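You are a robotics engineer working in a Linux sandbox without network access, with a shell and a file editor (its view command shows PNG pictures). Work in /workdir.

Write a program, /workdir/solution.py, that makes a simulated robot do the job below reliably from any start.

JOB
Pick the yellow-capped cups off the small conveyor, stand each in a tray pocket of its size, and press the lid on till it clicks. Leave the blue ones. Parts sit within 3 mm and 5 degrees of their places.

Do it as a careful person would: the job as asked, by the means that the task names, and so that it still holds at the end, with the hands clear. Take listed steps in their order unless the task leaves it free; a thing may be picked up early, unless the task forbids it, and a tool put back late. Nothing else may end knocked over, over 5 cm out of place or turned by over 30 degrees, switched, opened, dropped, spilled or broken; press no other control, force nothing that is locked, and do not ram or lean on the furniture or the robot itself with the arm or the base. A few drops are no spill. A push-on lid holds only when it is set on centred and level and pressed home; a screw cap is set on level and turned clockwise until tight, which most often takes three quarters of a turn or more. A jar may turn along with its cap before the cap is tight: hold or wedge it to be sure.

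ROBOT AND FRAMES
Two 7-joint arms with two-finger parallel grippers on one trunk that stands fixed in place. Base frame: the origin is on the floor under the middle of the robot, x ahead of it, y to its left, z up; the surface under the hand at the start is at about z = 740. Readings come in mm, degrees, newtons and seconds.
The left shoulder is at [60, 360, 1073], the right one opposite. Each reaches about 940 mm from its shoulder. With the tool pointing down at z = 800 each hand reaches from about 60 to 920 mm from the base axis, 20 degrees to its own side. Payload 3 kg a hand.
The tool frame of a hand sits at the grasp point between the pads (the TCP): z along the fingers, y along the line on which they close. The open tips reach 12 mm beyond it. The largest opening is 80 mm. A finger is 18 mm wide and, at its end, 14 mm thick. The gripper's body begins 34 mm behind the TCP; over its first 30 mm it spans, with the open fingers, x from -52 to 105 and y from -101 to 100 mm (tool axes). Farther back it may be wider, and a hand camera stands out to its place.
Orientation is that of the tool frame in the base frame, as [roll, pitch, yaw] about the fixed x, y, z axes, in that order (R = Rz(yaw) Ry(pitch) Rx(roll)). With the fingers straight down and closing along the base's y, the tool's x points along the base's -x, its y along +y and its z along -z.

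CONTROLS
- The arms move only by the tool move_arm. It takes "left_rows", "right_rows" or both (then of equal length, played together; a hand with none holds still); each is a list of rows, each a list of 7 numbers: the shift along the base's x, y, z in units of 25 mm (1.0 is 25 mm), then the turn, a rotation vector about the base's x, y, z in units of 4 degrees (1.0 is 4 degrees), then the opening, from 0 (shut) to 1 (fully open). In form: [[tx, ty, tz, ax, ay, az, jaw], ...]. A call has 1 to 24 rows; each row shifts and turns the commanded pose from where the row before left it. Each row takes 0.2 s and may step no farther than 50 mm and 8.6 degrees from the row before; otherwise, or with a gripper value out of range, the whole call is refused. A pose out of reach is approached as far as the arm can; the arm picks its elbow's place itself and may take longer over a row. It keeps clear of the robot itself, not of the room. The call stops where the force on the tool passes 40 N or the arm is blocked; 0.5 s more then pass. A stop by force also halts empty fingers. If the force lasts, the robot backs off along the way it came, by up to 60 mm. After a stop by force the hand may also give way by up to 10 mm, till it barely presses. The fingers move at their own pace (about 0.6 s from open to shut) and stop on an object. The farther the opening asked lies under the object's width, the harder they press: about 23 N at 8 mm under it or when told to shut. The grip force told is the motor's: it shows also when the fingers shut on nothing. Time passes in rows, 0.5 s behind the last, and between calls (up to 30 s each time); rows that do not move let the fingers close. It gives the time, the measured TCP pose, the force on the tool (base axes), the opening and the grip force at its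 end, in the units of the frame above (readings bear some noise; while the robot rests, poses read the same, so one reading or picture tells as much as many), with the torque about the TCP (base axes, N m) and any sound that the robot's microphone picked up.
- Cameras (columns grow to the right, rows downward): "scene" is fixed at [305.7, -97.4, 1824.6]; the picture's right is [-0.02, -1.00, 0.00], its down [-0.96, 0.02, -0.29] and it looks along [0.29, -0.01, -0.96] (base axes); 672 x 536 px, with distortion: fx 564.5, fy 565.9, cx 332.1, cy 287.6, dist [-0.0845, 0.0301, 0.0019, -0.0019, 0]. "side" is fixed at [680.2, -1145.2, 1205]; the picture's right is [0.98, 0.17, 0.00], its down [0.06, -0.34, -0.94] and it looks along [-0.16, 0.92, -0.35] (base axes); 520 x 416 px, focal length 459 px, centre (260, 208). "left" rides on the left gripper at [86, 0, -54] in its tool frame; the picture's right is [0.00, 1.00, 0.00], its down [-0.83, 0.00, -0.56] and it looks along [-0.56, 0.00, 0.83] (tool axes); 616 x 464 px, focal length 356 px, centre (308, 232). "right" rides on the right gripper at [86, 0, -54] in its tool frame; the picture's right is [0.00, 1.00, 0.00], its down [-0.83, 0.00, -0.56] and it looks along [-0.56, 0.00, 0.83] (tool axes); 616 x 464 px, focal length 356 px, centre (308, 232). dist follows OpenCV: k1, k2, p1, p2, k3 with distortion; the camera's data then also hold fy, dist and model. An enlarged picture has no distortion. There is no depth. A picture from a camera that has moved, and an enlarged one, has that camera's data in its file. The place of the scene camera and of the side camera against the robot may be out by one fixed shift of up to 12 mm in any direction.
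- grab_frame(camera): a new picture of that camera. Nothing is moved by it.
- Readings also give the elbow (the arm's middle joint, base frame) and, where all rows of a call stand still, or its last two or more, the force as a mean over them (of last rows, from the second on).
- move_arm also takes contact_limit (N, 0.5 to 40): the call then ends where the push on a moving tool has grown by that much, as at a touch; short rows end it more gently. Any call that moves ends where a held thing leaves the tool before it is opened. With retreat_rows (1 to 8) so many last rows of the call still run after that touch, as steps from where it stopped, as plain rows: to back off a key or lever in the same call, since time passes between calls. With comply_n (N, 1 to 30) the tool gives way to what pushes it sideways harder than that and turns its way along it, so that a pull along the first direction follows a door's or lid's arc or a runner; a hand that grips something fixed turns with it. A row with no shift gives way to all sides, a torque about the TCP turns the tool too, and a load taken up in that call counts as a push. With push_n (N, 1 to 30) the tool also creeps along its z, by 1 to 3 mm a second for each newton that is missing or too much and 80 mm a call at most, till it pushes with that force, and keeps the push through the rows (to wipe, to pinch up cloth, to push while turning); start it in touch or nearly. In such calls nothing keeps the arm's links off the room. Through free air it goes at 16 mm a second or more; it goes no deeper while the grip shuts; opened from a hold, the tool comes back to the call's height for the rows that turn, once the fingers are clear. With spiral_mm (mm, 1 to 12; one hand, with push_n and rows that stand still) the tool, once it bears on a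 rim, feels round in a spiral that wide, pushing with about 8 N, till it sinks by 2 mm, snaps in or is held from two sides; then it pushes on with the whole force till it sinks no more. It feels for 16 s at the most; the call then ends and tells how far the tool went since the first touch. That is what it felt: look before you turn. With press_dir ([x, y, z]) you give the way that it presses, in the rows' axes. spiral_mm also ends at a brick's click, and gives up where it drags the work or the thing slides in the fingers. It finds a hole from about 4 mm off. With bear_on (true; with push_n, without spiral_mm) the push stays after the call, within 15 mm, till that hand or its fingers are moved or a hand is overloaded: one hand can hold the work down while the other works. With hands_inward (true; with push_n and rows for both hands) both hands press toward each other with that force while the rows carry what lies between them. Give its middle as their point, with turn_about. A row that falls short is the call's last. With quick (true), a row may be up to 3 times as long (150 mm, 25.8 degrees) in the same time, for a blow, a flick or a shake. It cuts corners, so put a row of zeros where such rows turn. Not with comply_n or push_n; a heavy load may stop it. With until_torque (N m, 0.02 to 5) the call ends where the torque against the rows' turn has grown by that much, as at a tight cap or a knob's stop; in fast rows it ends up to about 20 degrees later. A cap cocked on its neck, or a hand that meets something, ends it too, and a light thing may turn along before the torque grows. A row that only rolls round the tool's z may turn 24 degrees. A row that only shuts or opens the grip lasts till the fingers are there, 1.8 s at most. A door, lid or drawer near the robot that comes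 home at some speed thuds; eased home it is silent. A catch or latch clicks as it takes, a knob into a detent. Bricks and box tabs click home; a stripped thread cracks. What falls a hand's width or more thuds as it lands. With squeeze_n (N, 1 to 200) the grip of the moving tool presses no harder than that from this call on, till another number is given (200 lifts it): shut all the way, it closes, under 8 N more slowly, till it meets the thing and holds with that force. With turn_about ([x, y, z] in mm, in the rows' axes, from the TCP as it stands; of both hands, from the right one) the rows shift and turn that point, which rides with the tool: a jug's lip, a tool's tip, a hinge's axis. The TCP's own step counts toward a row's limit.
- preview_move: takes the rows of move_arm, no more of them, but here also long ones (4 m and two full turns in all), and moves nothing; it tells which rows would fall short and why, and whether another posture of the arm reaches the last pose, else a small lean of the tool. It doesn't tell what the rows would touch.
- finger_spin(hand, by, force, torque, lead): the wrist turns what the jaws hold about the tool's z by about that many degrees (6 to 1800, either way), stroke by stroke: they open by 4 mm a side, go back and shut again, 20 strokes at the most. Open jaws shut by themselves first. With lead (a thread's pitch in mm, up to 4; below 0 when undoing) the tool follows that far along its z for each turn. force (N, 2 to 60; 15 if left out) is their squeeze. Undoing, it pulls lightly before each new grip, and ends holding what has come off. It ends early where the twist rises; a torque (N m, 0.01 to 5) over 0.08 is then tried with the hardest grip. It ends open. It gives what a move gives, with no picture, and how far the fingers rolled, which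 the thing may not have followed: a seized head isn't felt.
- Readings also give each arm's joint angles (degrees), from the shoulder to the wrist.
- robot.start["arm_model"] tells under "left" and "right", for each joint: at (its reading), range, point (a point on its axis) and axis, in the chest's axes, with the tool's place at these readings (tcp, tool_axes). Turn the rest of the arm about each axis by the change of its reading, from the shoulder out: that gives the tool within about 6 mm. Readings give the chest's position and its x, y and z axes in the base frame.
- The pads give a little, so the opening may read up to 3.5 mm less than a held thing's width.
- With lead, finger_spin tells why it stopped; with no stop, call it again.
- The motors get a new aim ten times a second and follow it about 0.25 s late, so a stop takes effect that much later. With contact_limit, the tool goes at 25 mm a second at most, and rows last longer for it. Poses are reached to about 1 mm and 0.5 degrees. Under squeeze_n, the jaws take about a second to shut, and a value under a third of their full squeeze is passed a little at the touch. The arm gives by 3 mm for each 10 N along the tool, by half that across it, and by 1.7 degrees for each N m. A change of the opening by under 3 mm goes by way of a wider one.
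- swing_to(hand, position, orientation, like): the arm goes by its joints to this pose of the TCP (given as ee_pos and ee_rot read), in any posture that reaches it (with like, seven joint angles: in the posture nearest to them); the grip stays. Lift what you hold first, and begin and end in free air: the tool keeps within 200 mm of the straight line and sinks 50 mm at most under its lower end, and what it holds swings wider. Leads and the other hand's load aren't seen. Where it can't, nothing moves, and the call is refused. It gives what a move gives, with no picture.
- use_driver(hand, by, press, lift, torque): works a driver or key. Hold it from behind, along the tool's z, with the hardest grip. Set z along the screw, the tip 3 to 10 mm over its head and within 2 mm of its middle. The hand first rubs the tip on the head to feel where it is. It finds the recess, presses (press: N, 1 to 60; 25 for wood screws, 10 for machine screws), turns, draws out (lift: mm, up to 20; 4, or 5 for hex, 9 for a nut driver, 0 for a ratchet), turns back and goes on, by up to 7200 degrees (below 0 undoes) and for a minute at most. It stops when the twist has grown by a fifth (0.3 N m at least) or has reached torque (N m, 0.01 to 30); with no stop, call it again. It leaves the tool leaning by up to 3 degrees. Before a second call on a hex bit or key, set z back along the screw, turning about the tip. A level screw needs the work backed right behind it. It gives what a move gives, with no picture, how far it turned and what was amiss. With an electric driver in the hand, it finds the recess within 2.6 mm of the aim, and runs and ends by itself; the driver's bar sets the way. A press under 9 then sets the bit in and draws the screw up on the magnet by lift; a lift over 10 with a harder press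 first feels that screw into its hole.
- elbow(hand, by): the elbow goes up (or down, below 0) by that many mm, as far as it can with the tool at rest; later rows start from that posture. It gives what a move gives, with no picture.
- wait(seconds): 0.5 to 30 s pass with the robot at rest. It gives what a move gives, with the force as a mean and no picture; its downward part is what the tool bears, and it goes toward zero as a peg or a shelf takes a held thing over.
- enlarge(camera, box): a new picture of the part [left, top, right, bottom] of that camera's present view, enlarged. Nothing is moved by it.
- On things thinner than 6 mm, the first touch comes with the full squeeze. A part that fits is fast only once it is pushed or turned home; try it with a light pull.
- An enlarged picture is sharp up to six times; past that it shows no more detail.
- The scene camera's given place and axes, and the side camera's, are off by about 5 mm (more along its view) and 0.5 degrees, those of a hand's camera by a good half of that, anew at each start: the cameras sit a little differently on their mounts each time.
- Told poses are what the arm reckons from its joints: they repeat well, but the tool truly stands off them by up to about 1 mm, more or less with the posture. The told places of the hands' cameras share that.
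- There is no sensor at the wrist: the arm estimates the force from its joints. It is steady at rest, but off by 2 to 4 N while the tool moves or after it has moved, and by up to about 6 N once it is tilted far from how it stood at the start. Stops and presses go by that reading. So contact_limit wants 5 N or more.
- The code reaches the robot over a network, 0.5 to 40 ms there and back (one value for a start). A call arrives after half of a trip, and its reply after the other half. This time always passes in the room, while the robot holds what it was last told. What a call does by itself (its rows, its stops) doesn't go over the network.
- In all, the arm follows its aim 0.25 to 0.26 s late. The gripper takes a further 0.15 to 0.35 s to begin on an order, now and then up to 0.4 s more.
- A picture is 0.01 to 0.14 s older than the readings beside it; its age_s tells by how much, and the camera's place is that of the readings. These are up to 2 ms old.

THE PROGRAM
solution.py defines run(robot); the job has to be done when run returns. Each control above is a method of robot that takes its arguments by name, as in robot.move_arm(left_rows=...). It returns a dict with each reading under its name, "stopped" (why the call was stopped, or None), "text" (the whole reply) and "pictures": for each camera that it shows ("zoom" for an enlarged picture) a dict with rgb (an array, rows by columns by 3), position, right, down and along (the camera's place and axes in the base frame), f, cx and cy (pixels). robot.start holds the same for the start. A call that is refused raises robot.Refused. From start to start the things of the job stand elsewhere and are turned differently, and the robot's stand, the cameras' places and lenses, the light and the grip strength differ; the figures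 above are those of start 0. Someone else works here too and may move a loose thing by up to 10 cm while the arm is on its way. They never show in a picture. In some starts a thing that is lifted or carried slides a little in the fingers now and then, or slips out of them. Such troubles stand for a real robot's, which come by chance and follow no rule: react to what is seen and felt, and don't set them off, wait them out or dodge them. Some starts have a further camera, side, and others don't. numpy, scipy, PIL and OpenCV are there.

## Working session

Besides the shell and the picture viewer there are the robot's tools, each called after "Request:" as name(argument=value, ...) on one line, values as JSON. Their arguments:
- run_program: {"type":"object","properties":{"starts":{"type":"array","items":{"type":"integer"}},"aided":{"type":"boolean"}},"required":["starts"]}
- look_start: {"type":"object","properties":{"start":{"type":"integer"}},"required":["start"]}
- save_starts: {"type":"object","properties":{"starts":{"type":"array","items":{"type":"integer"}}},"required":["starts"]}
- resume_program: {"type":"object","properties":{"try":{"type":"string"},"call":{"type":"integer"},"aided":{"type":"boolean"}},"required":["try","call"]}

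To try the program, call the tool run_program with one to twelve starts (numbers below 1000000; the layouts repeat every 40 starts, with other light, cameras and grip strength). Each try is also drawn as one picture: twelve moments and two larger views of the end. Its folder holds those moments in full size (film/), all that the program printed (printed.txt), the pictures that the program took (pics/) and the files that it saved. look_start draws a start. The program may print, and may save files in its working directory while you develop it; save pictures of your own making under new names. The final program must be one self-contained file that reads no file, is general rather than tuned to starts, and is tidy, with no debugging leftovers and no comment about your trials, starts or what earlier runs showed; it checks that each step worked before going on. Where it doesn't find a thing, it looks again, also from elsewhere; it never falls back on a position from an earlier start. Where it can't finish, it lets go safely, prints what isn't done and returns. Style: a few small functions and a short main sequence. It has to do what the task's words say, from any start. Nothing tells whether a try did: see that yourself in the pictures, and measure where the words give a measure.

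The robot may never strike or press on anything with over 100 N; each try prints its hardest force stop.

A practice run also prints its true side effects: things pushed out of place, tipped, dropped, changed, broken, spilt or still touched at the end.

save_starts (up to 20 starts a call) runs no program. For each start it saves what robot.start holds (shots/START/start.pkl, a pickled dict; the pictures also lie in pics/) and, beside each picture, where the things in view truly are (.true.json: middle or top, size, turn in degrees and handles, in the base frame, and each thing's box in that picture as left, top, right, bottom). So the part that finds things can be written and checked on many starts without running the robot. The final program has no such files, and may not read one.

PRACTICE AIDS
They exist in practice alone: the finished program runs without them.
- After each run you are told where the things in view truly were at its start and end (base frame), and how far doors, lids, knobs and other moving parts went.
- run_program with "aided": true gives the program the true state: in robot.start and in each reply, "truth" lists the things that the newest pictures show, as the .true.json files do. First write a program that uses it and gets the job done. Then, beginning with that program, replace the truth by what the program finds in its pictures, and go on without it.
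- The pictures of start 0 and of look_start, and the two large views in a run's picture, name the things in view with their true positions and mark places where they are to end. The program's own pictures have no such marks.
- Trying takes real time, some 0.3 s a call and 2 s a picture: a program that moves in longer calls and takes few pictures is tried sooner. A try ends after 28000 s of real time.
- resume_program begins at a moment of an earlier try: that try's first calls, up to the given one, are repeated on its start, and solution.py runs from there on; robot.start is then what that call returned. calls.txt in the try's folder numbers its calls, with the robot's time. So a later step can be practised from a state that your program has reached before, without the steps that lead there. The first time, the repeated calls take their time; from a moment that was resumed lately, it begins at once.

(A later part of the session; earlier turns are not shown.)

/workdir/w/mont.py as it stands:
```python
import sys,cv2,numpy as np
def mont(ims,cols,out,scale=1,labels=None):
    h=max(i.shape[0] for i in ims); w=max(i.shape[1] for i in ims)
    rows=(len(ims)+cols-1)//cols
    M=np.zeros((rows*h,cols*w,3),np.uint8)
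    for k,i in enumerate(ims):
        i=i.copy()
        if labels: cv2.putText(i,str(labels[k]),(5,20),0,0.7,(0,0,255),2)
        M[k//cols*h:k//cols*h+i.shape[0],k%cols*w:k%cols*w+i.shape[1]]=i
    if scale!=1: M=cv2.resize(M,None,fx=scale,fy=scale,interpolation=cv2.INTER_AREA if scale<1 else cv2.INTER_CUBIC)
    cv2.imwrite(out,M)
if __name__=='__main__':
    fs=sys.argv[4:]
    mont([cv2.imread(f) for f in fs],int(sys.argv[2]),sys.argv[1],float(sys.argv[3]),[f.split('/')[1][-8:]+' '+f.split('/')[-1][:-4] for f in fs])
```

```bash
    for spread, count, gap in ((125, 2000, 0.04), (8, 300, 0.025), (2.5, 150, 0.015), (1, 50, 0.015)):
        axes = cone(axis, spread, count)
        along = axes @ planes.T
        reach = np.max([h * along + r * np.sqrt(1 - along ** 2) for h, r in CAP], axis=0)
        feet = -(reach * weight) @ np.linalg.pinv(planes * weight[:, None]).T
        miss = feet @ planes.T + reach
        misfit = np.log1p((miss / 0.015) ** 2).mean(axis=1)
        radial = unit(planes - along[..., None] * axes[:, None])
        rim, tip = feet[:, None] + 0.5 * radial, (feet + 1.2 * axes)[:, None]
        skirt = contrast(rim - gap * planes, rim + gap * planes) * ((rim * planes).sum(axis=2) > gap)
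        bore = contrast(tip + (0.065 + gap) * radial, tip + (0.065 - gap) * radial).clip(-1, 1)
        bore *= (unit(tip) * axes[:, None]).sum(axis=2) < -0.3
        best = np.argmax((skirt / (abs(skirt) + 0.2) + 0.3 * bore).mean(axis=1) - misfit)
        axis, weight = axes[best], 1 / np.hypot(1, miss[best] / 0.008)
    return axis, feet[best] + CAP_MIDDLE * axis, misfit[best]


def fit_handle(planes, choices):
    """Among the choices, the axes of the lid's handle that touches the planes; its middle from the eye; its misfit."""
    reach = abs(planes @ choices) @ (HANDLE - HANDLE_ROUNDING) + HANDLE_ROUNDING
    middles = -reach @ np.linalg.pinv(planes).T
    misfit = (middles @ planes.T + reach).std(axis=1)
    return choices[misfit.argmin()], middles[misfit.argmin()], misfit.min()


def measure_hold(view, hand, hold):
    """How the cup sits in the fingers now, from the rims of its skirt and cap."""
    r, g, b = cv2.split(cv2.GaussianBlur(view.rgb, (0, 0), 0.8) / 100)
    yellow = np.maximum(np.minimum(r, g) - b, 0)
    rims = ((b, 0.0, 0.505, 5, 115), (yellow, 0.32, 0.39, 4, 60), (yellow, 0.78, 0.39, 100, 135))
    best = np.r_[hold.middle, hold.lean]
    for span, count, gap in ((10, 21, 1.2), (2, 11, 0.6), (0.7, 7, 0.4)):
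        ticks = np.linspace(-span, span, count)
        trials = best + grid(ticks, [-0.4, 0, 0.4], ticks, 3 * ticks).reshape(-1, 4)
        score = 0
        for image, height, radius, first, last in rims:
            ring = turn(np.outer(np.outer([1, -1], np.linspace(first, last, 8)), UP)) @ -AHEAD
            rim = hold.size * (radius * ring + (height - CAP_MIDDLE) * UP)
            inner, outer = (view.sample(image, hand.place(trials[:, None, :3] + (rim + side * gap * ring)
                                                          @ turn(np.outer(180 - trials[:, 3], LEFT))))
                            for side in (-1, 1))
            score += np.log(np.maximum(inner - outer, 0).mean(axis=1) + 0.1)
        best = trials[score.argmax()]
    return Hold(hold.size, best[:3] * [1, 0, 1], best[3])


class Station:
    """What has been seen of the tray, the conveyor, the lid and the cups."""

    def __init__(self):
        self.tray = self.conveyor = self.lid = None
        self.cups = []

    def pockets(self):
        return [(self.tray.place([x, y, POCKET_FLOOR - TABLE]), size) for x, y, size in POCKETS]

    def is_packed(self, cup):
        return cup.colour == "yellow" and cup.tilt < 8 and any(
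            size == cup.size and norm((cup.middle - place)[:2]) < 4 for place, size in self.pockets())

    def missing(self):
        return len(POCKETS) - sum(map(self.is_packed, self.cups))

    def loose_cups(self):
        return [cup for cup in self.cups if cup.colour == "yellow" and not self.is_packed(cup)]

    def obstacles(self, without=None):
        found = blocks(self.tray, [(0, 0, 2000, 2000, 0, 0, 0), TRAY[0]]) + blocks(self.conveyor, CONVEYOR + LEAFLET)
        if self.lid:
            found += blocks(self.lid, LID)
        for cup, (height, radius) in product(self.cups, CUP):
            if cup is not without:
                top = cup.at(height) + UP * (radius * cup.size * norm(cup.axis[:2]) + 2)
                found.append(Block(Pose(top), (0, 0), radius * cup.size))
        return found

    def supports(self):
        """The surfaces that a cup can rest on, as (block, lowest level, highest level)."""
        frame, _, _, _, gearbox, _ = blocks(self.conveyor, CONVEYOR)
        found = [(frame, BELT, RAIL), (gearbox, BELT, RAIL)]
        if self.lid:
            lid = blocks(self.lid, LID)[0]
            found.append((lid, lid.top.position[2], lid.top.position[2]))
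        found += [(Block(Pose(place), (0, 0), 3.5), POCKET_FLOOR, POCKET_FLOOR) for place, _ in self.pockets()]
        return found + [(blocks(self.tray, TRAY)[0], POCKET_FLOOR, TRAY_TOP), (Block(self.tray, (0, 0), 900), TABLE, TABLE)]

    def on_leaflet(self, point):
        x, y, _ = self.conveyor.local(point)
        return x > 70 and abs(y) < x + 200

    def read_cup(self, view, outline, colour):
        """The cup with this outline, if one of the three sizes fits a surface along the line of sight."""
        planes = view.tangent_planes(outline)
        if len(planes) < 50:
            return None
        axis, sight, misfit = fit_cup(view, planes)
        tilt = np.degrees(np.arccos(axis[2]))
        for block, low, high in self.supports() if misfit < 1.0 else ():
            least, most = (view.eye[2] - np.array([high, low])) / (rest_height(tilt) - sight[2])
            size = min(SIZES, key=lambda size: abs(np.clip(size, least, most) / size - 1))
            scale = np.clip(size, least, most)
            middle = view.eye + scale * sight
            if abs(scale / size - 1) < 0.09 and block.gap(middle * [1, 1, 0]) <= 0 and not self.on_leaflet(middle):
                return Cup(colour, size, middle, axis if tilt > 4 else UP, view)
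        return None

    def read_lid(self, view, outline):
        """The lid's pose, if this outline is that of its handle."""
        planes = view.tangent_planes(outline)
        if len(planes) < 55:
            return None
        axes, sight, misfit = fit_handle(planes, turn(np.outer(np.arange(0, 180, 0.25), UP)))
        scale = np.clip(1, *(TABLE + HANDLE_HEIGHT + np.array([LID_SEAT, 0]) - view.eye[2]) / sight[2])
        middle = view.eye + scale * sight
        if misfit > 1.2 or abs(scale - 1) > 0.1 or self.on_leaflet(middle):
            return None
        return Pose(middle - HANDLE_HEIGHT * UP, axes)

    def update(self, view):
        """Takes in the cups and the lid that a view shows, and forgets those that it shows to be gone."""
        outlines = {colour: view.outlines(colour) for colour in ("yellow", "blue")}
        if self.lid and view.lacks(self.lid.place(HANDLE_HEIGHT * UP), 25, outlines["blue"]):
            self.lid = None
        for outline in outlines["blue"]:
            self.lid = self.read_lid(view, outline) or self.lid
        cups = [cup for colour in outlines for outline in outlines[colour]
                if (cup := self.read_cup(view, outline, colour))]
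        for old in self.cups:
            new = next((cup for cup in cups if norm(cup.middle - old.middle) < 22), None)
            if new:
                new.tries = old.tries
            elif not view.lacks(old.middle, 0.55 * old.size, outlines[old.colour]):
                cups.append(old)
        self.cups = cups


# ---------------------------------------------------------------- moving

class Arm:
    def __init__(self, robot, name, side):
        self.robot, self.name, self.side, self.reply = robot, name, side, robot.start
        self.shoulder = np.array([60, 360 * side, 1073])
        self.jaw, self.mount = 80, np.zeros(6)

    @property
    def pose(self):
        axes = Rotation.from_euler("xyz", self.reply[f"{self.name}_ee_rot"], degrees=True).as_matrix()
        return Pose(np.array(self.reply[f"{self.name}_ee_pos"]), axes)

    @property
    def opening(self):
        return self.reply[f"{self.name}_opening"]

    def twist(self, pose):
        """The yaw at the middle of the wrist's range for this pose, and the hand's turn away from it."""
        middle = bearing(pose.position - self.shoulder) - 45 * self.side
        _, _, z, w = Rotation.from_matrix(pose.axes @ hand_axes(0)).as_quat()
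        return middle, wrap(2 * bearing([w, z]) - middle)

    def strain(self, pose):
        """A cost that grows toward the limits of the arm and is infinite beyond them."""
        wrist = pose.local(self.shoulder) + 207 * UP
        stretch, twist = np.hypot(norm(wrist[:2]) - 88, wrist[2]), abs(self.twist(pose)[1])
        if stretch > 705 or twist > 135 or pose.axes[2, 2] > -0.55:
            return np.inf
        return 0.5 * max(stretch - 680, 0) + 0.2 * max(twist - 100, 0)

    def rows(self, start, goal, most=np.inf):
        """Rows for a straight move that turns the wrist the way its range allows."""
        shift, yaw = goal.position - start.position, sum(self.twist(goal)) - sum(self.twist(start))
        rest = turn_vector((turn(UP * yaw) @ start.axes).T @ goal.axes)
        count = min(int(max(norm(shift) / 40, (abs(yaw) + norm(rest)) / 8)) + 1, most)
        way = [turn(UP * yaw * k) @ start.axes @ turn(rest * k) for k in np.linspace(0, 1, count + 1)]
        return [np.r_[shift / count / 25, turn_vector(b @ a.T) / 4, self.jaw / 80].tolist()
                for a, b in zip(way, way[1:])]

    def reaches(self, pose):
        rows = self.rows(self.pose, pose.raised_to(TRAVEL), 18) + self.rows(pose.raised_to(TRAVEL), pose, 6)
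        return "would fall short" not in self.robot.preview_move(**{f"{self.name}_rows": rows})["text"]

    def send(self, rows, **options):
        """Plays the rows; returns why they were stopped, if they were."""
        for first in range(0, len(rows), 24):
            self.reply = self.robot.move_arm(**{f"{self.name}_rows": rows[first:first + 24]}, **options)
            if self.reply["stopped"]:
                break
        return self.reply["stopped"]

    def move(self, *way, **options):
        return self.send([row for leg in zip((self.pose, *way), way) for row in self.rows(*leg)], **options)

    def feel(self, *way):
        """Moves slowly and stops at a touch."""
        return self.move(*way, contact_limit=8)

    def stay(self, rows, **options):
        return self.send([[0] * 6 + [self.jaw / 80]] * rows, **options)

    def set_jaw(self, opening):
        self.jaw = min(opening, 80)
        self.stay(1)

    def travel(self, goal, height=TRAVEL):
        """Goes to a pose by way of a height that clears everything on the table."""
        stopped = self.move(self.pose.raised_to(height), goal.raised_to(height), goal)
        if not stopped and norm(self.pose.position - goal.position) > 3:
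            stopped = self.move(goal)
        if stopped:
            raise Setback(f"a move of the {self.name} arm was stopped: {stopped}")

    def park(self):
        self.travel(Pose(self.shoulder + [270, 260 * self.side, -40], hand_axes(0)))

    def look(self):
        return View(self.robot.grab_frame(camera=self.name)["pictures"][self.name], self.opening, self.mount)

    def look_at(self, point, distance, yaw):
        """A view of a point, from as near to the given distance and yaw as the arm can get."""
        middle, twist = self.twist(Pose(point, hand_axes(yaw)))
        axes = hand_axes(middle + np.clip(twist, -125, 125))
        offset = point - axes @ (CAMERA + distance * CAMERA_AXIS) - self.shoulder
        offset[:2] *= min(1, 760 / norm(offset[:2]))
        self.move(self.pose.raised_to(TRAVEL)) if self.pose.position[2] < TRAVEL - 5 else None
        self.jaw = 80
        self.travel(Pose(self.shoulder + offset, axes).raised_to(TRAVEL))
        return self.look()


class Cell(Station):
    """The station and the two arms, of which one works while the other is parked."""

    def __init__(self, robot):
        super().__init__()
        self.arms = [Arm(robot, "left", 1), Arm(robot, "right", -1)]
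        self.arm = self.arms[1]

    def use(self, arm):
        if arm is not self.arm:
            self.arm.park()
            self.arm = arm
        return arm

    def look_at(self, point, distance=300, yaw=0):
        self.use(min(self.arms, key=lambda arm: max(norm((point - arm.shoulder)[:2]), 800) + (arm is not self.arm)))
        view = self.arm.look_at(point, distance, yaw)
        self.update(view)
        return view

    def inspect_tray(self):
        """Measures the tray and what stands in it with the working hand."""
        view = self.arm.look_at(self.tray.place([10, 0, 18]), 250, self.tray.yaw)
        self.tray, _ = fit_tray([view], self.tray, self.arm.mount, slack=0)
        self.update(view)

    def search(self, found):
        """Looks over the conveyor and the table, from three sides if need be, until found() holds."""
        for yaw, x, y in product((0, 70, -70), (0, -170, -340), (300, 100, -100, -300, -500, 500)):
            if found():
                break
            self.look_at(self.conveyor.place([x, y, 30]), 320, self.conveyor.yaw + yaw)
        return found()


# ---------------------------------------------------------------- planning

def gripper_points(opening):
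    """Points on the fingers, the body, the camera and the wrist, in the tool frame."""
    y, across = opening / 2, range(0, 103, 17)
    parts = [((-9, 0, 9), (y, y + 7, y + 14.5), (12, -9)), ((-9, 0, 9), (y + 20,), (-17,)),
             ((-9, 0, 9), (y + 26,), (-26,)), ((-19, -6, 6, 19), across, (-35,)), ((-27, 27), across, (-55, -100)),
             ((-52, -40), (0, 15), (-48, -85)), ((76, 93, 111), (0, 15), (-53, -87)),
             ((-45, 45), (0, 30), (-100, -135)), ((-122, 0, 122), (0, 60), (-170, -245))]
    points = np.array([point for part in parts for point in product(*part)])
    return np.vstack([points, points * [1, -1, 1]])


def rank(arm, poses, opening, obstacles):
    """The poses that are within reach and touch nothing, as (cost, pose), the roomiest and easiest first."""
    poses = [pose for pose in poses if arm.strain(pose) < np.inf]
    if not poses:
        return []
    costs = np.array([arm.strain(pose) + norm(turn_vector(pose.axes.T @ arm.pose.axes)) / 30 for pose in poses])
    shape = gripper_points(opening)
    points = np.array([pose.place(shape) for pose in poses])
    for block in obstacles:
        if block.gap(points[:, 0]).min() < 220:
            gap = block.gap(points).min(axis=1)
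            costs += np.where(gap < 1, np.inf, 0.3 * np.maximum(10 - gap, 0) ** 2)
    return [(costs[k], poses[k]) for k in np.argsort(costs) if costs[k] < np.inf]


def jaw_for(size):
    return 0.8 * size + 11


def grasps(arm, cup, lean, obstacles):
    """Ranked poses that close across the cap with the hand leaning against the cup's axis."""
    point = cup.at(max(0.7, (21 if cup.tilt > 45 else 23 + abs(lean) / 12) / cup.size))
    point[2] = max(point[2], cup.middle[2] - cup.size * rest_height(cup.tilt) + 17.5)
    upright = turn(UP * bearing(cup.axis)) @ turn(LEFT * cup.tilt)
    poses = [Pose(point, upright @ hand_axes(yaw, lean)) for yaw in range(0, 360, 10)]
    return rank(arm, poses, jaw_for(cup.size), obstacles)


def releases(arm, hold, places, lean, obstacles):
    """Ranked poses with the given lean that bring the held cup down on one of the places."""
    height = hold.size * rest_height(abs(hold.lean - lean))
    turns = [hand_axes(yaw, lean) for yaw in range(0, 360, 15)]
    poses = [Pose(place + height * UP - axes @ hold.middle, axes) for place in places for axes in turns]
    return rank(arm, poses, jaw_for(hold.size), obstacles)


def into_pocket(cell, arm, hold, obstacles):
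    """Ranked poses that stand the held cup in a free pocket of its size."""
    free = [place for place, size in cell.pockets() if size == hold.size
            and min(block.gap(place + 8 * UP) for block in obstacles[2:]) > size / 2]
    return releases(arm, hold, free, hold.lean, obstacles)


def onto_table(cell, arm, hold, obstacles):
    """Ranked poses that leave the held cup in the open: upright if the hand can lean far enough, else lying."""
    lean = np.clip(hold.lean, *LEAN_RANGE)
    if abs(hold.lean - lean) > 25:
        lean = hold.lean - np.sign(hold.lean) * LYING_TILT
    spots = cell.tray.place([(-160, -120, 0), (-160, 0, 0), (-160, 120, 0), (-80, -240, 0), (-80, 240, 0)])
    free = [spot for spot in spots if min(block.gap(spot) for block in obstacles[1:]) > 60]
    return [(cost + 150 + 3 * abs(hold.lean - lean), pose) for cost, pose in releases(arm, hold, free, lean, obstacles)]


def first_reached(arm, ranked):
    return next((pose for _, pose in ranked[:8] if arm.reaches(pose)), None)


def plan_grasp(cell, cup):
    """Chooses the arm and the grasp with which the cup can be both taken and put down; returns the grasp and hold."""
    obstacles, plans = cell.obstacles(without=cup), []
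    for lean, arm in product(sorted(range(-110, 111, 5), key=abs), cell.arms):
        if plans and abs(lean) > abs(plans[0][-1].lean) + 25:
            break
        if takes := grasps(arm, cup, lean, obstacles):
            hold = Hold(cup.size, takes[0][1].local(cup.middle), lean)
            if puts := into_pocket(cell, arm, hold, obstacles) or onto_table(cell, arm, hold, obstacles):
                plans.append((takes[0][0] + puts[0][0] + abs(lean) + 12 * (arm is not cell.arm), arm, takes, puts, hold))
    for _, arm, takes, puts, hold in sorted(plans, key=lambda plan: plan[0]):
        if arm is not cell.arm:
            cell.use(arm)
            cell.inspect_tray()
        grasp = first_reached(arm, takes)
        if grasp and first_reached(arm, puts):
            return grasp, hold._replace(middle=grasp.local(cup.middle) * [1, 0, 1])
    raise Setback("there is no room to grip a cup")


# ---------------------------------------------------------------- the job

def survey(cell):
    """Finds the tray, calibrates both hand cameras on its labels, and finds the conveyor, the cups and the lid."""
    views = {arm: [cell.use(arm).look_at(np.array([720, y * arm.side, TABLE]), 520, 0) for y in (380, 100)]
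             for arm in cell.arms}
    cell.tray = find_fixture(sum(views.values(), []), TRAY, "tray")
    for arm in cell.arms[::-1]:
        labels = cell.tray.place(LABELS.mean(axis=0))
        yaw, _ = cell.use(arm).twist(Pose(labels))
        around = [arm.look_at(labels, distance, yaw + twist * arm.side)
                  for twist, distance in ((110, 240), (40, 380), (-10, 240), (-110, 240))]
        cell.tray, arm.mount = fit_tray(around, cell.tray, arm.mount, slack=3)
    views = [view.remount(arm.mount) for arm in cell.arms for view in views[arm]]
    cell.conveyor = find_fixture(views, CONVEYOR, "conveyor")
    if cell.conveyor.local(cell.tray.position)[0] > 0:
        cell.conveyor = Pose(cell.conveyor.position, turn(180 * UP) @ cell.conveyor.axes)
    for view in views:
        cell.update(view)


def look_closely(cell, cup):
    """The cup as it is seen now from over it, or from either side; None if it is not there any more."""
    for side in (0, 80, -80):
        view = cell.arm.look_at(cup.middle, 170, cell.conveyor.yaw + side) if side else cell.arm.look()
        cell.update(view)
        near = [other for other in cell.loose_cups() if norm(other.middle - cup.middle) < 25]
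        if not near or near[0].seen_in is view:
            return near[0] if near else None
    cell.cups.remove(near[0])
    return None


def grip(arm, grasp, width):
    """Lowers the open fingers round a thing, shuts them, checks the width and lifts it clear of its place."""
    across = grasp.axes[:, 1]
    entry = grasp.shifted(30 * unit(UP - across[2] * across))
    opening = arm.jaw
    arm.travel(entry.raised_to(TRAVEL))
    touched = arm.feel(entry, grasp) and norm(arm.pose.position - grasp.position) > 3
    if not touched:
        arm.set_jaw(0)
    if touched or not -4 < arm.opening - width < 2.5:
        arm.set_jaw(opening)
        arm.move(arm.pose.shifted(entry.position - grasp.position))
        raise Setback("the fingers met something on the way down" if touched else "the grip missed")
    if arm.move(entry):
        raise Setback("it did not come up with the hand")


def pick_cup(cell, cup):
    """Goes over a cup, measures it again and picks it up; returns how it is held."""
    cup.tries += 1
    grasp, hold = plan_grasp(cell, cup)
    for _ in range(3):
        arm, hover = cell.arm, grasp.raised_to(TRAVEL)
        arm.travel(hover)
        cup = look_closely(cell, cup)
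        if not cup:
            raise Setback("a cup is no longer where it was seen")
        grasp, hold = plan_grasp(cell, cup)
        if cell.arm is arm and norm(grasp.raised_to(TRAVEL).position - hover.position) < 15:
            break
    cell.arm.set_jaw(jaw_for(cup.size))
    grip(cell.arm, grasp, 0.8 * cup.size)
    cell.cups = [other for other in cell.cups if norm(other.middle - cup.middle) > 15]
    return hold


def let_go(arm):
    arm.set_jaw(arm.opening + 11)
    arm.move(arm.pose.raised_to(TRAVEL))


def seat_cup(cell, hold):
    """Lowers the held cup into a pocket; returns whether it went down to the pocket's floor, and the hold."""
    arm = cell.arm
    goal = first_reached(arm, into_pocket(cell, arm, hold, cell.obstacles()))
    for _ in range(2):
        if not goal:
            break
        over = goal.shifted(60 * UP)
        arm.travel(over, TRAVEL if norm(arm.pose.position - goal.position) > 30 else TABLE)
        hold = measure_hold(arm.look(), arm.pose, hold)
        floor = goal.place(hold.middle)
        floor = min((place for place, _ in cell.pockets()), key=lambda place: norm(place - floor))
        ranked = releases(arm, hold, [floor], hold.lean, cell.obstacles())
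        if not ranked:
            break
        goal = ranked[0][1]
        arm.travel(goal.shifted(60 * UP), TABLE)
        arm.feel(goal.shifted(-3 * UP))
        if 3 < arm.pose.position[2] - goal.position[2] < 12 and arm.opening > 0.6 * hold.size:
            arm.stay(4, push_n=8, spiral_mm=5, press_dir=[0, 0, -1])
        if arm.opening < 0.6 * hold.size:
            raise Setback("the cup slipped out of the fingers")
        if arm.pose.position[2] - goal.position[2] < 3:
            return True, hold
    return False, hold


def set_aside(cell, hold):
    """Puts the held cup down on a free part of the table, from where it can be gripped better."""
    goal = first_reached(cell.arm, onto_table(cell, cell.arm, hold, cell.obstacles()))
    if not goal:
        raise Setback("there is no room to put a cup down")
    cell.arm.travel(goal.raised_to(TRAVEL))
    cell.arm.feel(goal.shifted(-1 * UP))
    let_go(cell.arm)
    cell.look_at(goal.position)


def recover(cell, setback):
    """Sets down whatever the hand still holds, and looks at the place where the step went wrong."""
    print(f"Looking again: {setback}.")
    arm, place = cell.arm, cell.arm.pose.position * [1, 1, 0] + TABLE * UP
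    if arm.jaw == 0:
        arm.stay(3)
        if arm.opening > 3:
            arm.feel(Pose(place, arm.pose.axes))
            let_go(arm)
    cell.look_at(place + 30 * UP, 320, cell.conveyor.yaw)


def fill_tray(cell):
    """Packs the cups, large to small. Fallen ones are stood up first, while there is room round them."""
    for _ in range(30):
        if not cell.missing():
            return
        if not cell.search(cell.loose_cups):
            raise Setback("no more yellow-capped cups were found")
        cup = min(cell.loose_cups(), key=lambda cup: (cup.tries // 2, cup.tilt < 45, -cup.size,
                                                       norm(cup.middle - cell.arm.shoulder)))
        try:
            seated, hold = seat_cup(cell, pick_cup(cell, cup))
            if seated:
                let_go(cell.arm)
            else:
                set_aside(cell, hold)
        except Setback as setback:
            recover(cell, setback)
        cell.inspect_tray()
    raise Setback("too many attempts failed")


def handle_grasps(arm, lid):
    poses = [Pose(lid.place((HANDLE_HEIGHT + 4) * UP), lid.axes @ hand_axes(yaw)) for yaw in (0, 180)]
    return sorted(poses, key=lambda pose: abs(arm.twist(pose)[1]))[0]


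def pick_lid(cell):
    """Finds the lid, measures it again from above and picks it up by its handle."""
    if not cell.search(lambda: cell.lid):
        raise Setback("the lid was not found")
    arm = cell.use(min(cell.arms, key=lambda arm: max(norm(pose.position - arm.shoulder) for pose in (cell.lid, cell.tray))))
    cell.inspect_tray()
    for _ in range(3):
        hover = handle_grasps(arm, cell.lid).raised_to(TRAVEL + 10)
        arm.travel(hover)
        cell.lid = None
        cell.update(arm.look())
        if not cell.lid:
            raise Setback("the lid is no longer where it was seen")
        if norm((cell.lid.position - hover.position)[:2]) < 10:
            break
    arm.set_jaw(40)
    grip(arm, handle_grasps(arm, cell.lid), 2 * HANDLE[1])


def press_lid(cell):
    """Sets the held lid on the tray and presses until it clicks."""
    arm = cell.arm
    goal = handle_grasps(arm, Pose(cell.tray.place(LID_SEAT * UP), cell.tray.axes @ turn(90 * UP)))
    arm.travel(goal.shifted(70 * UP), LID_TRAVEL)
    arm.look()
    arm.feel(goal.shifted(-3 * UP))
    for force in (22, 30):
        arm.stay(10, push_n=force)
        if "snap" in str(arm.reply.get("heard")):
            let_go(arm)
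            cell.update(arm.look())
            return
    raise Setback("the lid did not click")


def run(robot):
    cell = Cell(robot)
    try:
        survey(cell)
        fill_tray(cell)
        for _ in range(3):
            try:
                pick_lid(cell)
                press_lid(cell)
                print("Done.")
                break
            except Setback as setback:
                recover(cell, setback)
    except (Setback, robot.Refused) as reason:
        print(f"Not done: {reason}.")
    cell.arm.park()
E
cat > w/wrap.py <<'E'


# ======== development logging ========
import pickle as _pk, time as _tm, traceback as _tb
np.set_printoptions(precision=1, suppress=True, linewidth=200)
_LOG = []; _S = dict(truth={}, n=0, t=0)
def _truth(r):
    T = r.get('truth')
    if not T: return
    new = {(t['name'], tuple(t['centre']), t.get('tilt')): t for t in T}
    _S['last'] = T
class _Robot:
    def __init__(s, r): s._r = r; s.start = r.start; s.Refused = r.Refused; _truth(r.start)
    def __getattr__(s, name):
        f = getattr(s._r, name)
        def call(**k):
            r = f(**k); _S['n'] += 1; _truth(r)
            if name == 'move_arm':
                n = 'left' if 'left_rows' in k else 'right'; _S['t'] = r['time']
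                print(f"  #{_S['n']} t{r['time']:.0f}", n[0], len(k[n + '_rows']), {a: b for a, b in k.items() if 'rows' not in a} or '', r[n + '_ee_pos'], r[n + '_ee_rot'], 'F', r[n + '_wrist_force'], 'op', r[n + '_opening'], (r['stopped'] or '')[:90], r.get('heard') or '')
            elif name == 'preview_move' and 'would fall short' in r['text']: print('  PREVIEW short', r['text'][:300].replace('\n', ' '))
            return r
        return call
def _near(p, word=''):
    T = [t for t in _S.get('last', []) if word in t['name']]
    if not T: return ''
    t = min(T, key=lambda t: norm(np.array(t['centre']) - p))
    return f"[true {t['name'][:8]} d={p - np.array(t['centre'])} tilt {t.get('tilt')} yaw {t['yaw']}]"
def _cup(c): return f"{c.colour[0]}{c.size}({c.middle[0]:.0f},{c.middle[1]:.0f},{c.middle[2]:.0f})" + (f"/{c.tilt:.0f}" if c.tilt else '')
_look = Arm.look
def _look2(s):
    v = _look(s); v.index = len(_LOG)
    _LOG.append(dict(n=_S['n'], arm=s.name, opening=s.opening, pose=tuple(s.pose), told=tuple(v.told), f=v.f, centre=v.centre, truth=_S.get('last'), tag=[f.name for f in _tb.extract_stack()[:-1] if not f.name.startswith(('_', '<', 'look_at'))][-1]))
    print(f"  #{_S['n']} PIC {v.index} {_LOG[-1]['tag']}")
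    return v
Arm.look = _look2
_upd = Station.update
def _upd2(s, v):
    _upd(s, v)
    print('   seen', ' '.join(_cup(c) + ('*' if s.is_packed(c) else '') for c in s.cups if c.seen_in is v), '| loose', len(s.loose_cups()), 'missing', s.missing(), 'lid', s.lid and (s.lid.position, round(s.lid.yaw, 1)))
Station.update = _upd2
def _trace(name, show):
    f = globals()[name]
    def _g(*a, **k):
        t = _tm.process_time(); r = f(*a, **k); print(name.upper(), show(r, *a), f'({_tm.process_time() - t:.1f}s)'); return r
    globals()[name] = _g
_trace('find_fixture', lambda r, *a: f"{r.position} {r.yaw:.2f}")
_trace('fit_tray', lambda r, *a: f"{r[0].position} {r[0].yaw:.2f} " + (str(np.round(r[1], 2).tolist()) if len(a[0]) > 1 else ''))
_trace('plan_grasp', lambda r, cell, c: f"{_cup(c)} {cell.arm.name} yaw {sum(cell.arm.twist(r[0])):.0f} lean {r[1].lean} {_near(c.at(.6), 'cup')}")
def _mh(r, v, hand, h):
    _LOG[v.index]['hold'] = tuple(h)
    return f"{h.size} change {r.middle - h.middle} lean {h.lean:.1f}->{r.lean:.1f} {_near(hand.place(r.middle) + .05 * h.size * UP, 'cup')}"
_trace('measure_hold', _mh)
_init = Cell.__init__
def _init2(s, r): _init(s, r); _S['cell'] = s
Cell.__init__ = _init2
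_run = run
def run(robot):
    try: _run(_Robot(robot))
    except Exception: print(_tb.format_exc())
    c = _S['cell']
    _pk.dump(dict(log=_LOG, mounts={a.name: a.mount for a in c.arms}, tray=c.tray and tuple(c.tray), conveyor=c.conveyor and tuple(c.conveyor)), open('log.pkl', 'wb'))
    print('END t', _S['t'], 'calls', _S['n'], 'pics', len(_LOG))
E
cat > w/build.sh <<'E'
#!/bin/bash
cd /workdir; cat w/sol.py w/wrap.py $1 > solution.py; python3 -c "import solution"
E
chmod +x w/build.sh; w/build.sh
```

```text
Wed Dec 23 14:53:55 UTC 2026
/dev/vda        252G  1.7G   80G   2% /
runs/006_start0:
calls.txt
film
film.png
log.pkl
pics
printed.txt
solution.py

runs/006_start0/pics:
000_left.json
000_left.png
000_right.json
000_right.png
000_scene.json
000_scene.png
000_side.json
000_side.png
004_right.json
004_right.png
```

Request:
run_program(starts=[1], aided=true)

```text
start 1: the program ran to its end; ended at 618 s after 398 calls; force stops 0; side effects: none; picture: runs/008_start1/film.png
truly, at the start (base frame, mm): large yellow-capped cup middle [758.0, 272.0, 828.0], turned -91.0 degrees; large yellow-capped cup middle [729.0, -190.0, 828.0], turned -53.0 degrees; medium yellow-capped cup middle [756.0, 206.0, 823.0], turned -15.0 degrees; medium yellow-capped cup middle [761.0, 72.0, 823.0], turned 20.0 degrees; medium yellow-capped cup middle [742.0, -1.0, 823.0], turned 79.0 degrees; medium yellow-capped cup middle [761.0, -335.0, 823.0], turned 72.0 degrees; small yellow-capped cup middle [708.0, -122.0, 819.0], turned -47.0 degrees; small yellow-capped cup middle [766.0, -125.0, 819.0], turned 163.0 degrees; clear lid middle [541.0, 185.0, 783.0], turned -173.0 degrees; medium blue-capped cup middle [749.0, 130.0, 823.0], turned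 -90.0 degrees; large blue-capped cup middle [757.0, -260.0, 828.0], turned -50.0 degrees; black pocket tray middle [565.0, -70.0, 749.0], turned -90.0 degrees; small blue-capped cup middle [747.0, -65.0, 819.0], turned -70.0 degrees
truly, at the end (base frame, mm): large yellow-capped cup middle [536.0, 19.0, 776.0], turned -81.0 degrees; large yellow-capped cup middle [598.0, 18.0, 776.0], turned -53.0 degrees; medium yellow-capped cup middle [597.0, -44.0, 771.0], turned -60.0 degrees; medium yellow-capped cup middle [537.0, -44.0, 771.0], turned -45.0 degrees; medium yellow-capped cup middle [598.0, -102.0, 771.0], turned 74.0 degrees; medium yellow-capped cup middle [537.0, -102.0, 771.0], turned 87.0 degrees; small yellow-capped cup middle [537.0, -158.0, 767.0], turned -99.0 degrees; small yellow-capped cup middle [597.0, -158.0, 767.0], turned -10.0 degrees; clear lid middle [541.0, 185.0, 783.0], turned -173.0 degrees; scrap tray middle [570.0, -760.0, 757.0], turned -90.0 degrees
79.7  
  #385 PIC 92 look_closely
   seen y36(597,-44,770)* y36(598,-102,770)* y44(537,20,772)/125 y28(595,-159,766)* y36(532,-54,780)/39 y36(532,-107,778)/30 y28(535,-158,766)* b28(736,-71,822)/41 | loose 3 missing 3 lid (array([538. , 182.3, 743.2]), np.float64(7.0))
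Looking again: a cup is no longer where it was seen.
  #386 t602 l 6  [435.7, -159.1, 981.2] [179.9, -0.1, 179.6] F [-0.6, -1.9, 0.5] op 79.7  
  #387 PIC 93 recover
   seen y36(598,-103,770)* y44(594,14,780)/61 y36(597,-45,771)* y28(593,-159,769)/61 y28(537,-159,764)/117 y36(537,-45,771)* y36(527,-106,785)/32 y44(528,9,787)/36 b44(741,-258,834)/51 b28(746,-67,819)/6 | loose 5 missing 5 lid (array([538. , 182.3, 743.2]), np.float64(7.0))
  #388 t605 l 6  [519.4, -69.9, 911.8] [179.9, -0.2, 179.7] F [-2.2, -1.4, -0.3] op 79.7  
  #389 PIC 94 inspect_tray
FIT_TRAY [563.2 -70.2 740. ] -0.28  (0.0s)
   seen y36(598,-103,770)* y36(597,-45,770)* y28(593,-157,768)/14 y44(598,18,775)* y28(534,-157,769)/17 y36(537,-45,771)* y36(536,-102,771)/5* y44(536,18,775)* b28(745,-67,818)/4 | loose 2 missing 2 lid (array([538. , 182.3, 743.2]), np.float64(7.0))
PLAN_GRASP y28(593,-157,768)/14 left yaw -31 lean 10 [true small ye d=[-3.8  0.3  2.6] tilt 0 yaw -10.0] (0.7s)
  #392 t608 l 7  [594.0, -159.0, 899.5] [177.8, -3.7, 149.5] F [-0.9, 0.5, 1.0] op 79.7  
  #393 PIC 95 look_closely
   seen y28(596,-158,766)* y36(597,-103,771)/5* y28(536,-158,766)* y36(597,-45,771)* | loose 0 missing 0 lid (array([538. , 182.3, 743.2]), np.float64(7.0))
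Looking again: a cup is no longer where it was seen.
  #394 t610 l 7  [501.2, -158.7, 981.6] [179.9, 0.2, 179.9] F [-1.2, -0.6, 0.2] op 79.7  
  #395 PIC 96 recover
   seen y36(588,-106,784)/31 y28(593,-159,770)/60 y44(593,14,780)/59 y36(587,-51,784)/33 y28(535,-158,767)/7* y36(537,-45,771)* y36(537,-103,771)/4* y44(530,8,789)/32 b28(747,-67,818) | loose 5 missing 5 lid (array([538. , 182.3, 743.2]), np.float64(7.0))
  #396 t613 l 5  [519.4, -70.0, 911.9] [179.9, 0.2, 179.8] F [-1.7, -0.8, 0.8] op 79.7  
  #397 PIC 97 inspect_tray
FIT_TRAY [563.  -70.3 740. ] -0.30  (0.0s)
   seen y36(597,-103,770)* y44(598,18,774)* y36(597,-45,770)* y28(593,-158,768)/14 y36(536,-45,771)* y28(536,-160,764)/119 y36(536,-103,771)* y44(536,18,775)* b28(744,-67,818)/5 | loose 2 missing 2 lid (array([538. , 182.3, 743.2]), np.float64(7.0))
Not done: too many attempts failed.
  #398 t618 l 21  [329.0, 619.2, 1033.0] [-179.9, -0.2, 179.7] F [-0.8, -2.3, -0.3] op 79.7  
END t 618.1 calls 398 pics 98
```

```bash
cd /workdir; grep -v '^  #.* t[0-9]' runs/008_start1/printed.txt | head -90 | cut -c1-260 | sed 's/lid (array.*//'; sed -n '/PLAN_GRASP/,$p' runs/008_start1/printed.txt | grep '^  #' | head -18| cut -c1-220
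cat > w/pics.py <<'E'
import sys,glob,cv2,pickle,os
sys.path.insert(0,'/workdir/w')
from mont import mont
def files(run):
    return sorted([f for f in glob.glob(run+'/pics/*.png') if not os.path.basename(f).startswith('000_')],key=lambda f:int(os.path.basename(f).split('_')[0]))
if __name__=='__main__':
    run=glob.glob('/workdir/runs/'+sys.argv[1]+'*')[0]; F=files(run); idx=[int(a) for a in sys.argv[4:]]
    mont([cv2.imread(F[i]) for i in idx],int(sys.argv[2]),'/workdir/w/m1.png',float(sys.argv[3]),idx)
E
ls runs/008_start1/pics | wc -l; python3 w/pics.py 008 3 0.9 0 1 2 95 96 97
```

```text
  #3 PIC 0 survey
  #5 PIC 1 survey
  #8 PIC 2 survey
  #10 PIC 3 survey
FIND_FIXTURE [564.6 -72.3 740. ] 0.50 (1.6s)
  #12 PIC 4 survey
  #14 PIC 5 survey
  #16 PIC 6 survey
  #18 PIC 7 survey
FIT_TRAY [564.4 -70.  740. ] 0.07 [1.06, -2.46, -5.0, 0.02, -0.28, -0.22] (0.1s)
  #22 PIC 8 survey
  #24 PIC 9 survey
  #26 PIC 10 survey
  #28 PIC 11 survey
FIT_TRAY [564.8 -71.6 740. ] -0.29 [-1.19, -0.84, 2.0, 0.02, 0.06, 0.02] (0.1s)
FIND_FIXTURE [741. -69. 740.] 0.00 (1.7s)
   seen y36(756,73,824)/11 y44(756,272,828)/6 y36(753,206,825)/13 b36(744,131,826)/9 | loose 3 missing 8 
   seen y28(760,-124,822)/25 y36(757,71,825)/19 y44(755,270,831)/80 y36(754,205,826)/16 y36(738,-1,825)/17 y44(724,-188,829)/12 y28(705,-122,820)/13 b44(752,-259,829)/7 b36(747,129,825)/11 b28(742,-64,822)/17 | loose 7 missing 8 
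   seen y28(763,-125,820)/11 y36(758,-334,824)/10 y44(728,-188,826) y28(707,-120,818) b44(756,-258,826) b28(745,-63,819)/5 | loose 8 missing 8 
   seen y28(763,-123,819)/11 y36(759,73,823)/5 y44(754,272,830) y36(755,208,823) y36(759,-332,823)/4 y36(741,1,822) y44(728,-189,826) y28(707,-120,818) b44(755,-258,827)/5 b36(749,133,822) b28(745,-64,820)/11 | loose 8 missing 8 
PLAN_GRASP y44(754,272,830) left yaw -120 lean 0 [true large ye d=[-3.8 -0.2  4.5] tilt 0 yaw -91.0] (0.6s)
  #32 PIC 12 look_closely
   seen y36(756,205,822) y44(758,271,826) | loose 8 missing 8 
PLAN_GRASP y44(758,271,826) left yaw -130 lean 5 [true large ye d=[-0.2 -0.6  0.1] tilt 0 yaw -91.0] (0.6s)
  #42 PIC 13 seat_cup
MEASURE_HOLD 44 change [-0.2  0.   0.6] lean 5.0->5.5 [true large ye d=[-0.6 -1.1 -0.3] tilt 0 yaw -80.0] (0.4s)
  #48 PIC 14 inspect_tray
FIT_TRAY [564.7 -71.3 740. ] -0.29  (0.0s)
   seen y28(699,-122,822)/51 y44(537,17,775)* b28(736,-67,822)/46 | loose 7 missing 7 
  #51 PIC 15 inspect_tray
FIT_TRAY [564.6 -70.2 740. ] 0.00  (0.0s)
   seen y28(764,-125,817) y36(729,-3,827)/51 y28(706,-121,818) y44(537,18,774)* b28(744,-65,818) | loose 7 missing 7 
PLAN_GRASP y28(699,-122,822)/51 right yaw 170 lean -45 [true small ye d=[-8.3 -0.3  3.4] tilt 0 yaw -47.0] (1.2s)
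  #56 PIC 16 look_closely
   seen y28(707,-121,817) y44(728,-190,826) y28(765,-125,817) b28(746,-64,817) | loose 7 missing 7 
PLAN_GRASP y28(707,-121,817) right yaw 160 lean 0 [true small ye d=[-0.7  0.6 -0.3] tilt 0 yaw -47.0] (1.1s)
  #66 PIC 17 seat_cup
MEASURE_HOLD 28 change [ 0.4  0.  -1.2] lean 0.0->-1.2 [true small ye d=[-0.6  0.6  0. ] tilt 0 yaw -41.0] (0.4s)
  #72 PIC 18 inspect_tray
FIT_TRAY [564.6 -70.2 740. ] 0.00  (0.0s)
   seen y36(740,-1,822) y28(538,-158,766)* y44(537,18,774)* b28(744,-65,818) | loose 6 missing 6 
PLAN_GRASP y44(728,-190,826) right yaw 0 lean 0 [true large ye d=[-0.9  0.3  0.4] tilt 0 yaw -53.0] (0.5s)
  #76 PIC 19 look_closely
   seen y28(765,-125,817) y44(729,-190,826) b44(756,-260,826) b28(747,-65,818) | loose 6 missing 6 
PLAN_GRASP y44(729,-190,826) right yaw 0 lean 0 [true large ye d=[-0.4 -0.3  0.3] tilt 0 yaw -53.0] (0.5s)
  #86 PIC 20 seat_cup
MEASURE_HOLD 44 change [ 0.2 -0.  -0.2] lean 0.0->0.0 [true large ye d=[-0.1  0.4  0.3] tilt 0 yaw -53.0] (0.3s)
  #92 PIC 21 inspect_tray
FIT_TRAY [564.7 -70.  740. ] 0.02  (0.0s)
   seen y28(763,-124,817) y36(729,-3,827)/52 y44(599,18,774)* y28(538,-158,765)* y44(537,18,774)* b28(744,-65,818) | loose 5 missing 5 
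PLAN_GRASP y36(729,-3,827)/52 right yaw 192 lean -50 [true medium y d=[-12.   -2.    5.1] tilt 0 yaw 79.0] (1.2s)
  #97 PIC 22 look_closely
   seen y44(545,18,778)/16 y44(600,18,774)* y36(741,-1,822) y36(760,72,822) b28(746,-65,817) | loose 6 missing 6 
PLAN_GRASP y36(741,-1,822) right yaw 170 lean 0 [true medium y d=[-1.   0.3  0.4] tilt 0 yaw 79.0] (1.3s)
  #107 PIC 23 seat_cup
MEASURE_HOLD 36 change [-0.2  0.  -0.8] lean 0.0->0.1 [true medium y d=[-1.   1.1  0.5] tilt 0 yaw 75.0] (0.5s)
  #113 PIC 24 inspect_tray
FIT_TRAY [564.7 -70.  740. ] 0.04  (0.0s)
   seen y28(763,-124,817) y44(599,18,774)* y36(599,-102,770)* y28(538,-158,766)* y44(537,18,774)* b28(743,-65,818) | loose 4 missing 4 
PLAN_GRASP y36(759,-332,823)/4 right yaw -25 lean 0 [true medium y d=[-1.9  2.5  1.4] tilt 0 yaw 72.0] (0.7s)
  #117 PIC 25 look_closely
   seen y36(760,-335,822) b44(756,-260,826) | loose 4 missing 4 
PLAN_GRASP y36(760,-335,822) right yaw -30 lean 0 [true medium y d=[-0.6 -0.3  0.4] tilt 0 yaw 72.0] (0.6s)
  #127 PIC 26 seat_cup
MEASURE_HOLD 36 change [-0.6 -0.  -0.4] lean 0.0->1.2 [true medium y d=[-0.6  0.4  0.3] tilt 0 yaw 87.0] (0.6s)
  #133 PIC 27 inspect_tray
FIT_TRAY [564.9 -69.9 740. ] 0.02  (0.0s)
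   seen y36(599,-102,770)* y44(599,18,774)* y28(538,-158,766)* y36(538,-103,770)* y44(537,18,774)* b28(744,-65,818) | loose 3 missing 3 
  #136 PIC 28 inspect_tray
FIT_TRAY [564.8 -71.2 740. ] -0.29  (0.0s)
   seen y44(600,17,774)* y36(600,-104,770)* y28(539,-160,763)/120 y36(537,-104,771)/5* y44(533,12,783)/29 b28(745,-67,818) | loose 5 missing 5 
PLAN_GRASP y36(760,72,822) left yaw 0 lean 0 [true medium y d=[-1.1 -0.   0.6] tilt 0 yaw 20.0] (1.4s)
  #140 PIC 29 look_closely
   seen y36(760,71,821) b36(748,129,822) | loose 5 missing 5 
PLAN_GRASP y36(760,71,821) left yaw -10 lean 0 [true medium y d=[-0.9 -1.2  0.2] tilt 0 yaw 20.0] (0.8s)
  #150 PIC 30 seat_cup
MEASURE_HOLD 36 change [ 0.  -0.  -0.2] lean 0.0->2.0 [true medium y d=[-0.2 -1.2 -0.1] tilt 0 yaw -45.0] (0.4s)
  #156 PIC 31 inspect_tray
FIT_TRAY [564.9 -71.3 740. ] -0.33  (0.0s)
   seen y36(599,-104,770)* y44(600,17,774)* y28(536,-158,770)/60 y36(538,-46,771)* y36(538,-104,771)* y44(538,17,775)* b28(744,-67,818)/5 | loose 3 missing 3 
PLAN_GRASP y28(536,-158,770)/60 left yaw -105 lean -55 [true small ye d=[-3.   2.5  3.2] tilt 0 yaw -42.0] (0.9s)
  #160 PIC 32 look_closely
   seen y28(539,-159,765)* y36(539,-104,770)* | loose 2 missing 2 
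Looking again: a cup is no longer where it was seen.
  #162 PIC 33 recover
   seen y28(759,-127,821)/51 y44(596,14,779)/63 y36(600,-104,770)* y36(538,-45,771)* y28(540,-160,763)/118 y36(538,-104,771)* y44(529,8,788)/36 b44(750,-260,830) b28(745,-67,819)/6 | loose 5 missing 5 
  #164 PIC 34 inspect_tray
FIT_TRAY [565.  -71.3 740. ] -0.28  (0.0s)
   seen y36(599,-104,770)* y44(600,17,774)* y28(539,-161,762)/98 y36(537,-104,771)/5* y36(538,-46,771)* y44(533,12,783)/29 b28(745,-67,818)/4 | loose 4 missing 4 
Looking again: there is no room to grip a cup.
  #31 t58 l 13  [753.5, 272.0, 899.4] [179.6, -0.2, 60.1] F [-1.7, -0.3, -0.5] op 80.0  
  #32 PIC 12 look_closely
  #35 t60 l 1  [753.4, 271.8, 899.4] [179.6, -0.2, 60.0] F [-1.5, 0.3, -0.4] op 46.1  
  #36 t61 l 4  [758.2, 271.9, 900.0] [-179.7, 5.1, 50.3] F [-0.6, 0.5, 0.4] op 46.1  
  #37 t64 l 2 {'contact_limit': 8} [757.1, 270.2, 832.8] [-179.7, 5.1, 49.9] F [-0.9, -0.3, 2.7] op 46.1  
  #38 t66 l 1  [757.3, 270.6, 833.2] [-179.9, 5.2, 49.9] F [0.6, 0.2, 2.7] op 33.6  
  #39 t66 l 1  [757.4, 271.9, 861.8] [180.0, 4.7, 49.8] F [-0.4, 0.0, -0.5] op 33.6  
  #41 t69 l 12  [539.5, 16.2, 841.7] [179.9, 5.4, 60.1] F [-1.5, 0.5, 1.5] op 33.6  
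  #42 PIC 13 seat_cup
  #43 t71 l 3  [540.3, 16.4, 841.3] [180.0, 5.3, 60.1] F [-0.7, 0.2, -0.5] op 33.6  
  #44 t74 l 2 {'contact_limit': 8} [539.7, 17.1, 781.4] [180.0, 5.3, 60.1] F [-0.8, -0.1, 1.8] op 33.6 stopped in row 2 (left hand): the force on the tool changed by as much as was asked; the c 
  #45 t75 l 1  [539.6, 17.1, 781.3] [180.0, 5.3, 60.1] F [-1.0, -0.2, 2.3] op 44.5  
  #46 t76 l 3  [539.1, 17.2, 900.1] [180.0, 5.3, 60.1] F [-0.3, 0.3, 0.0] op 44.5  
  #47 t81 l 18  [522.2, -71.0, 910.7] [-179.9, 0.1, 179.6] F [0.8, 0.3, -0.2] op 79.7  
  #48 PIC 14 inspect_tray
  #49 t87 l 21  [329.9, 620.8, 1032.6] [179.7, -0.2, -179.9] F [-1.6, -0.8, 0.4] op 79.7  
  #50 t91 r 17  [519.7, -71.4, 911.1] [-179.8, 0.2, 180.0] F [-0.5, 1.2, 1.0] op 80.0  
  #51 PIC 15 inspect_tray
204
```

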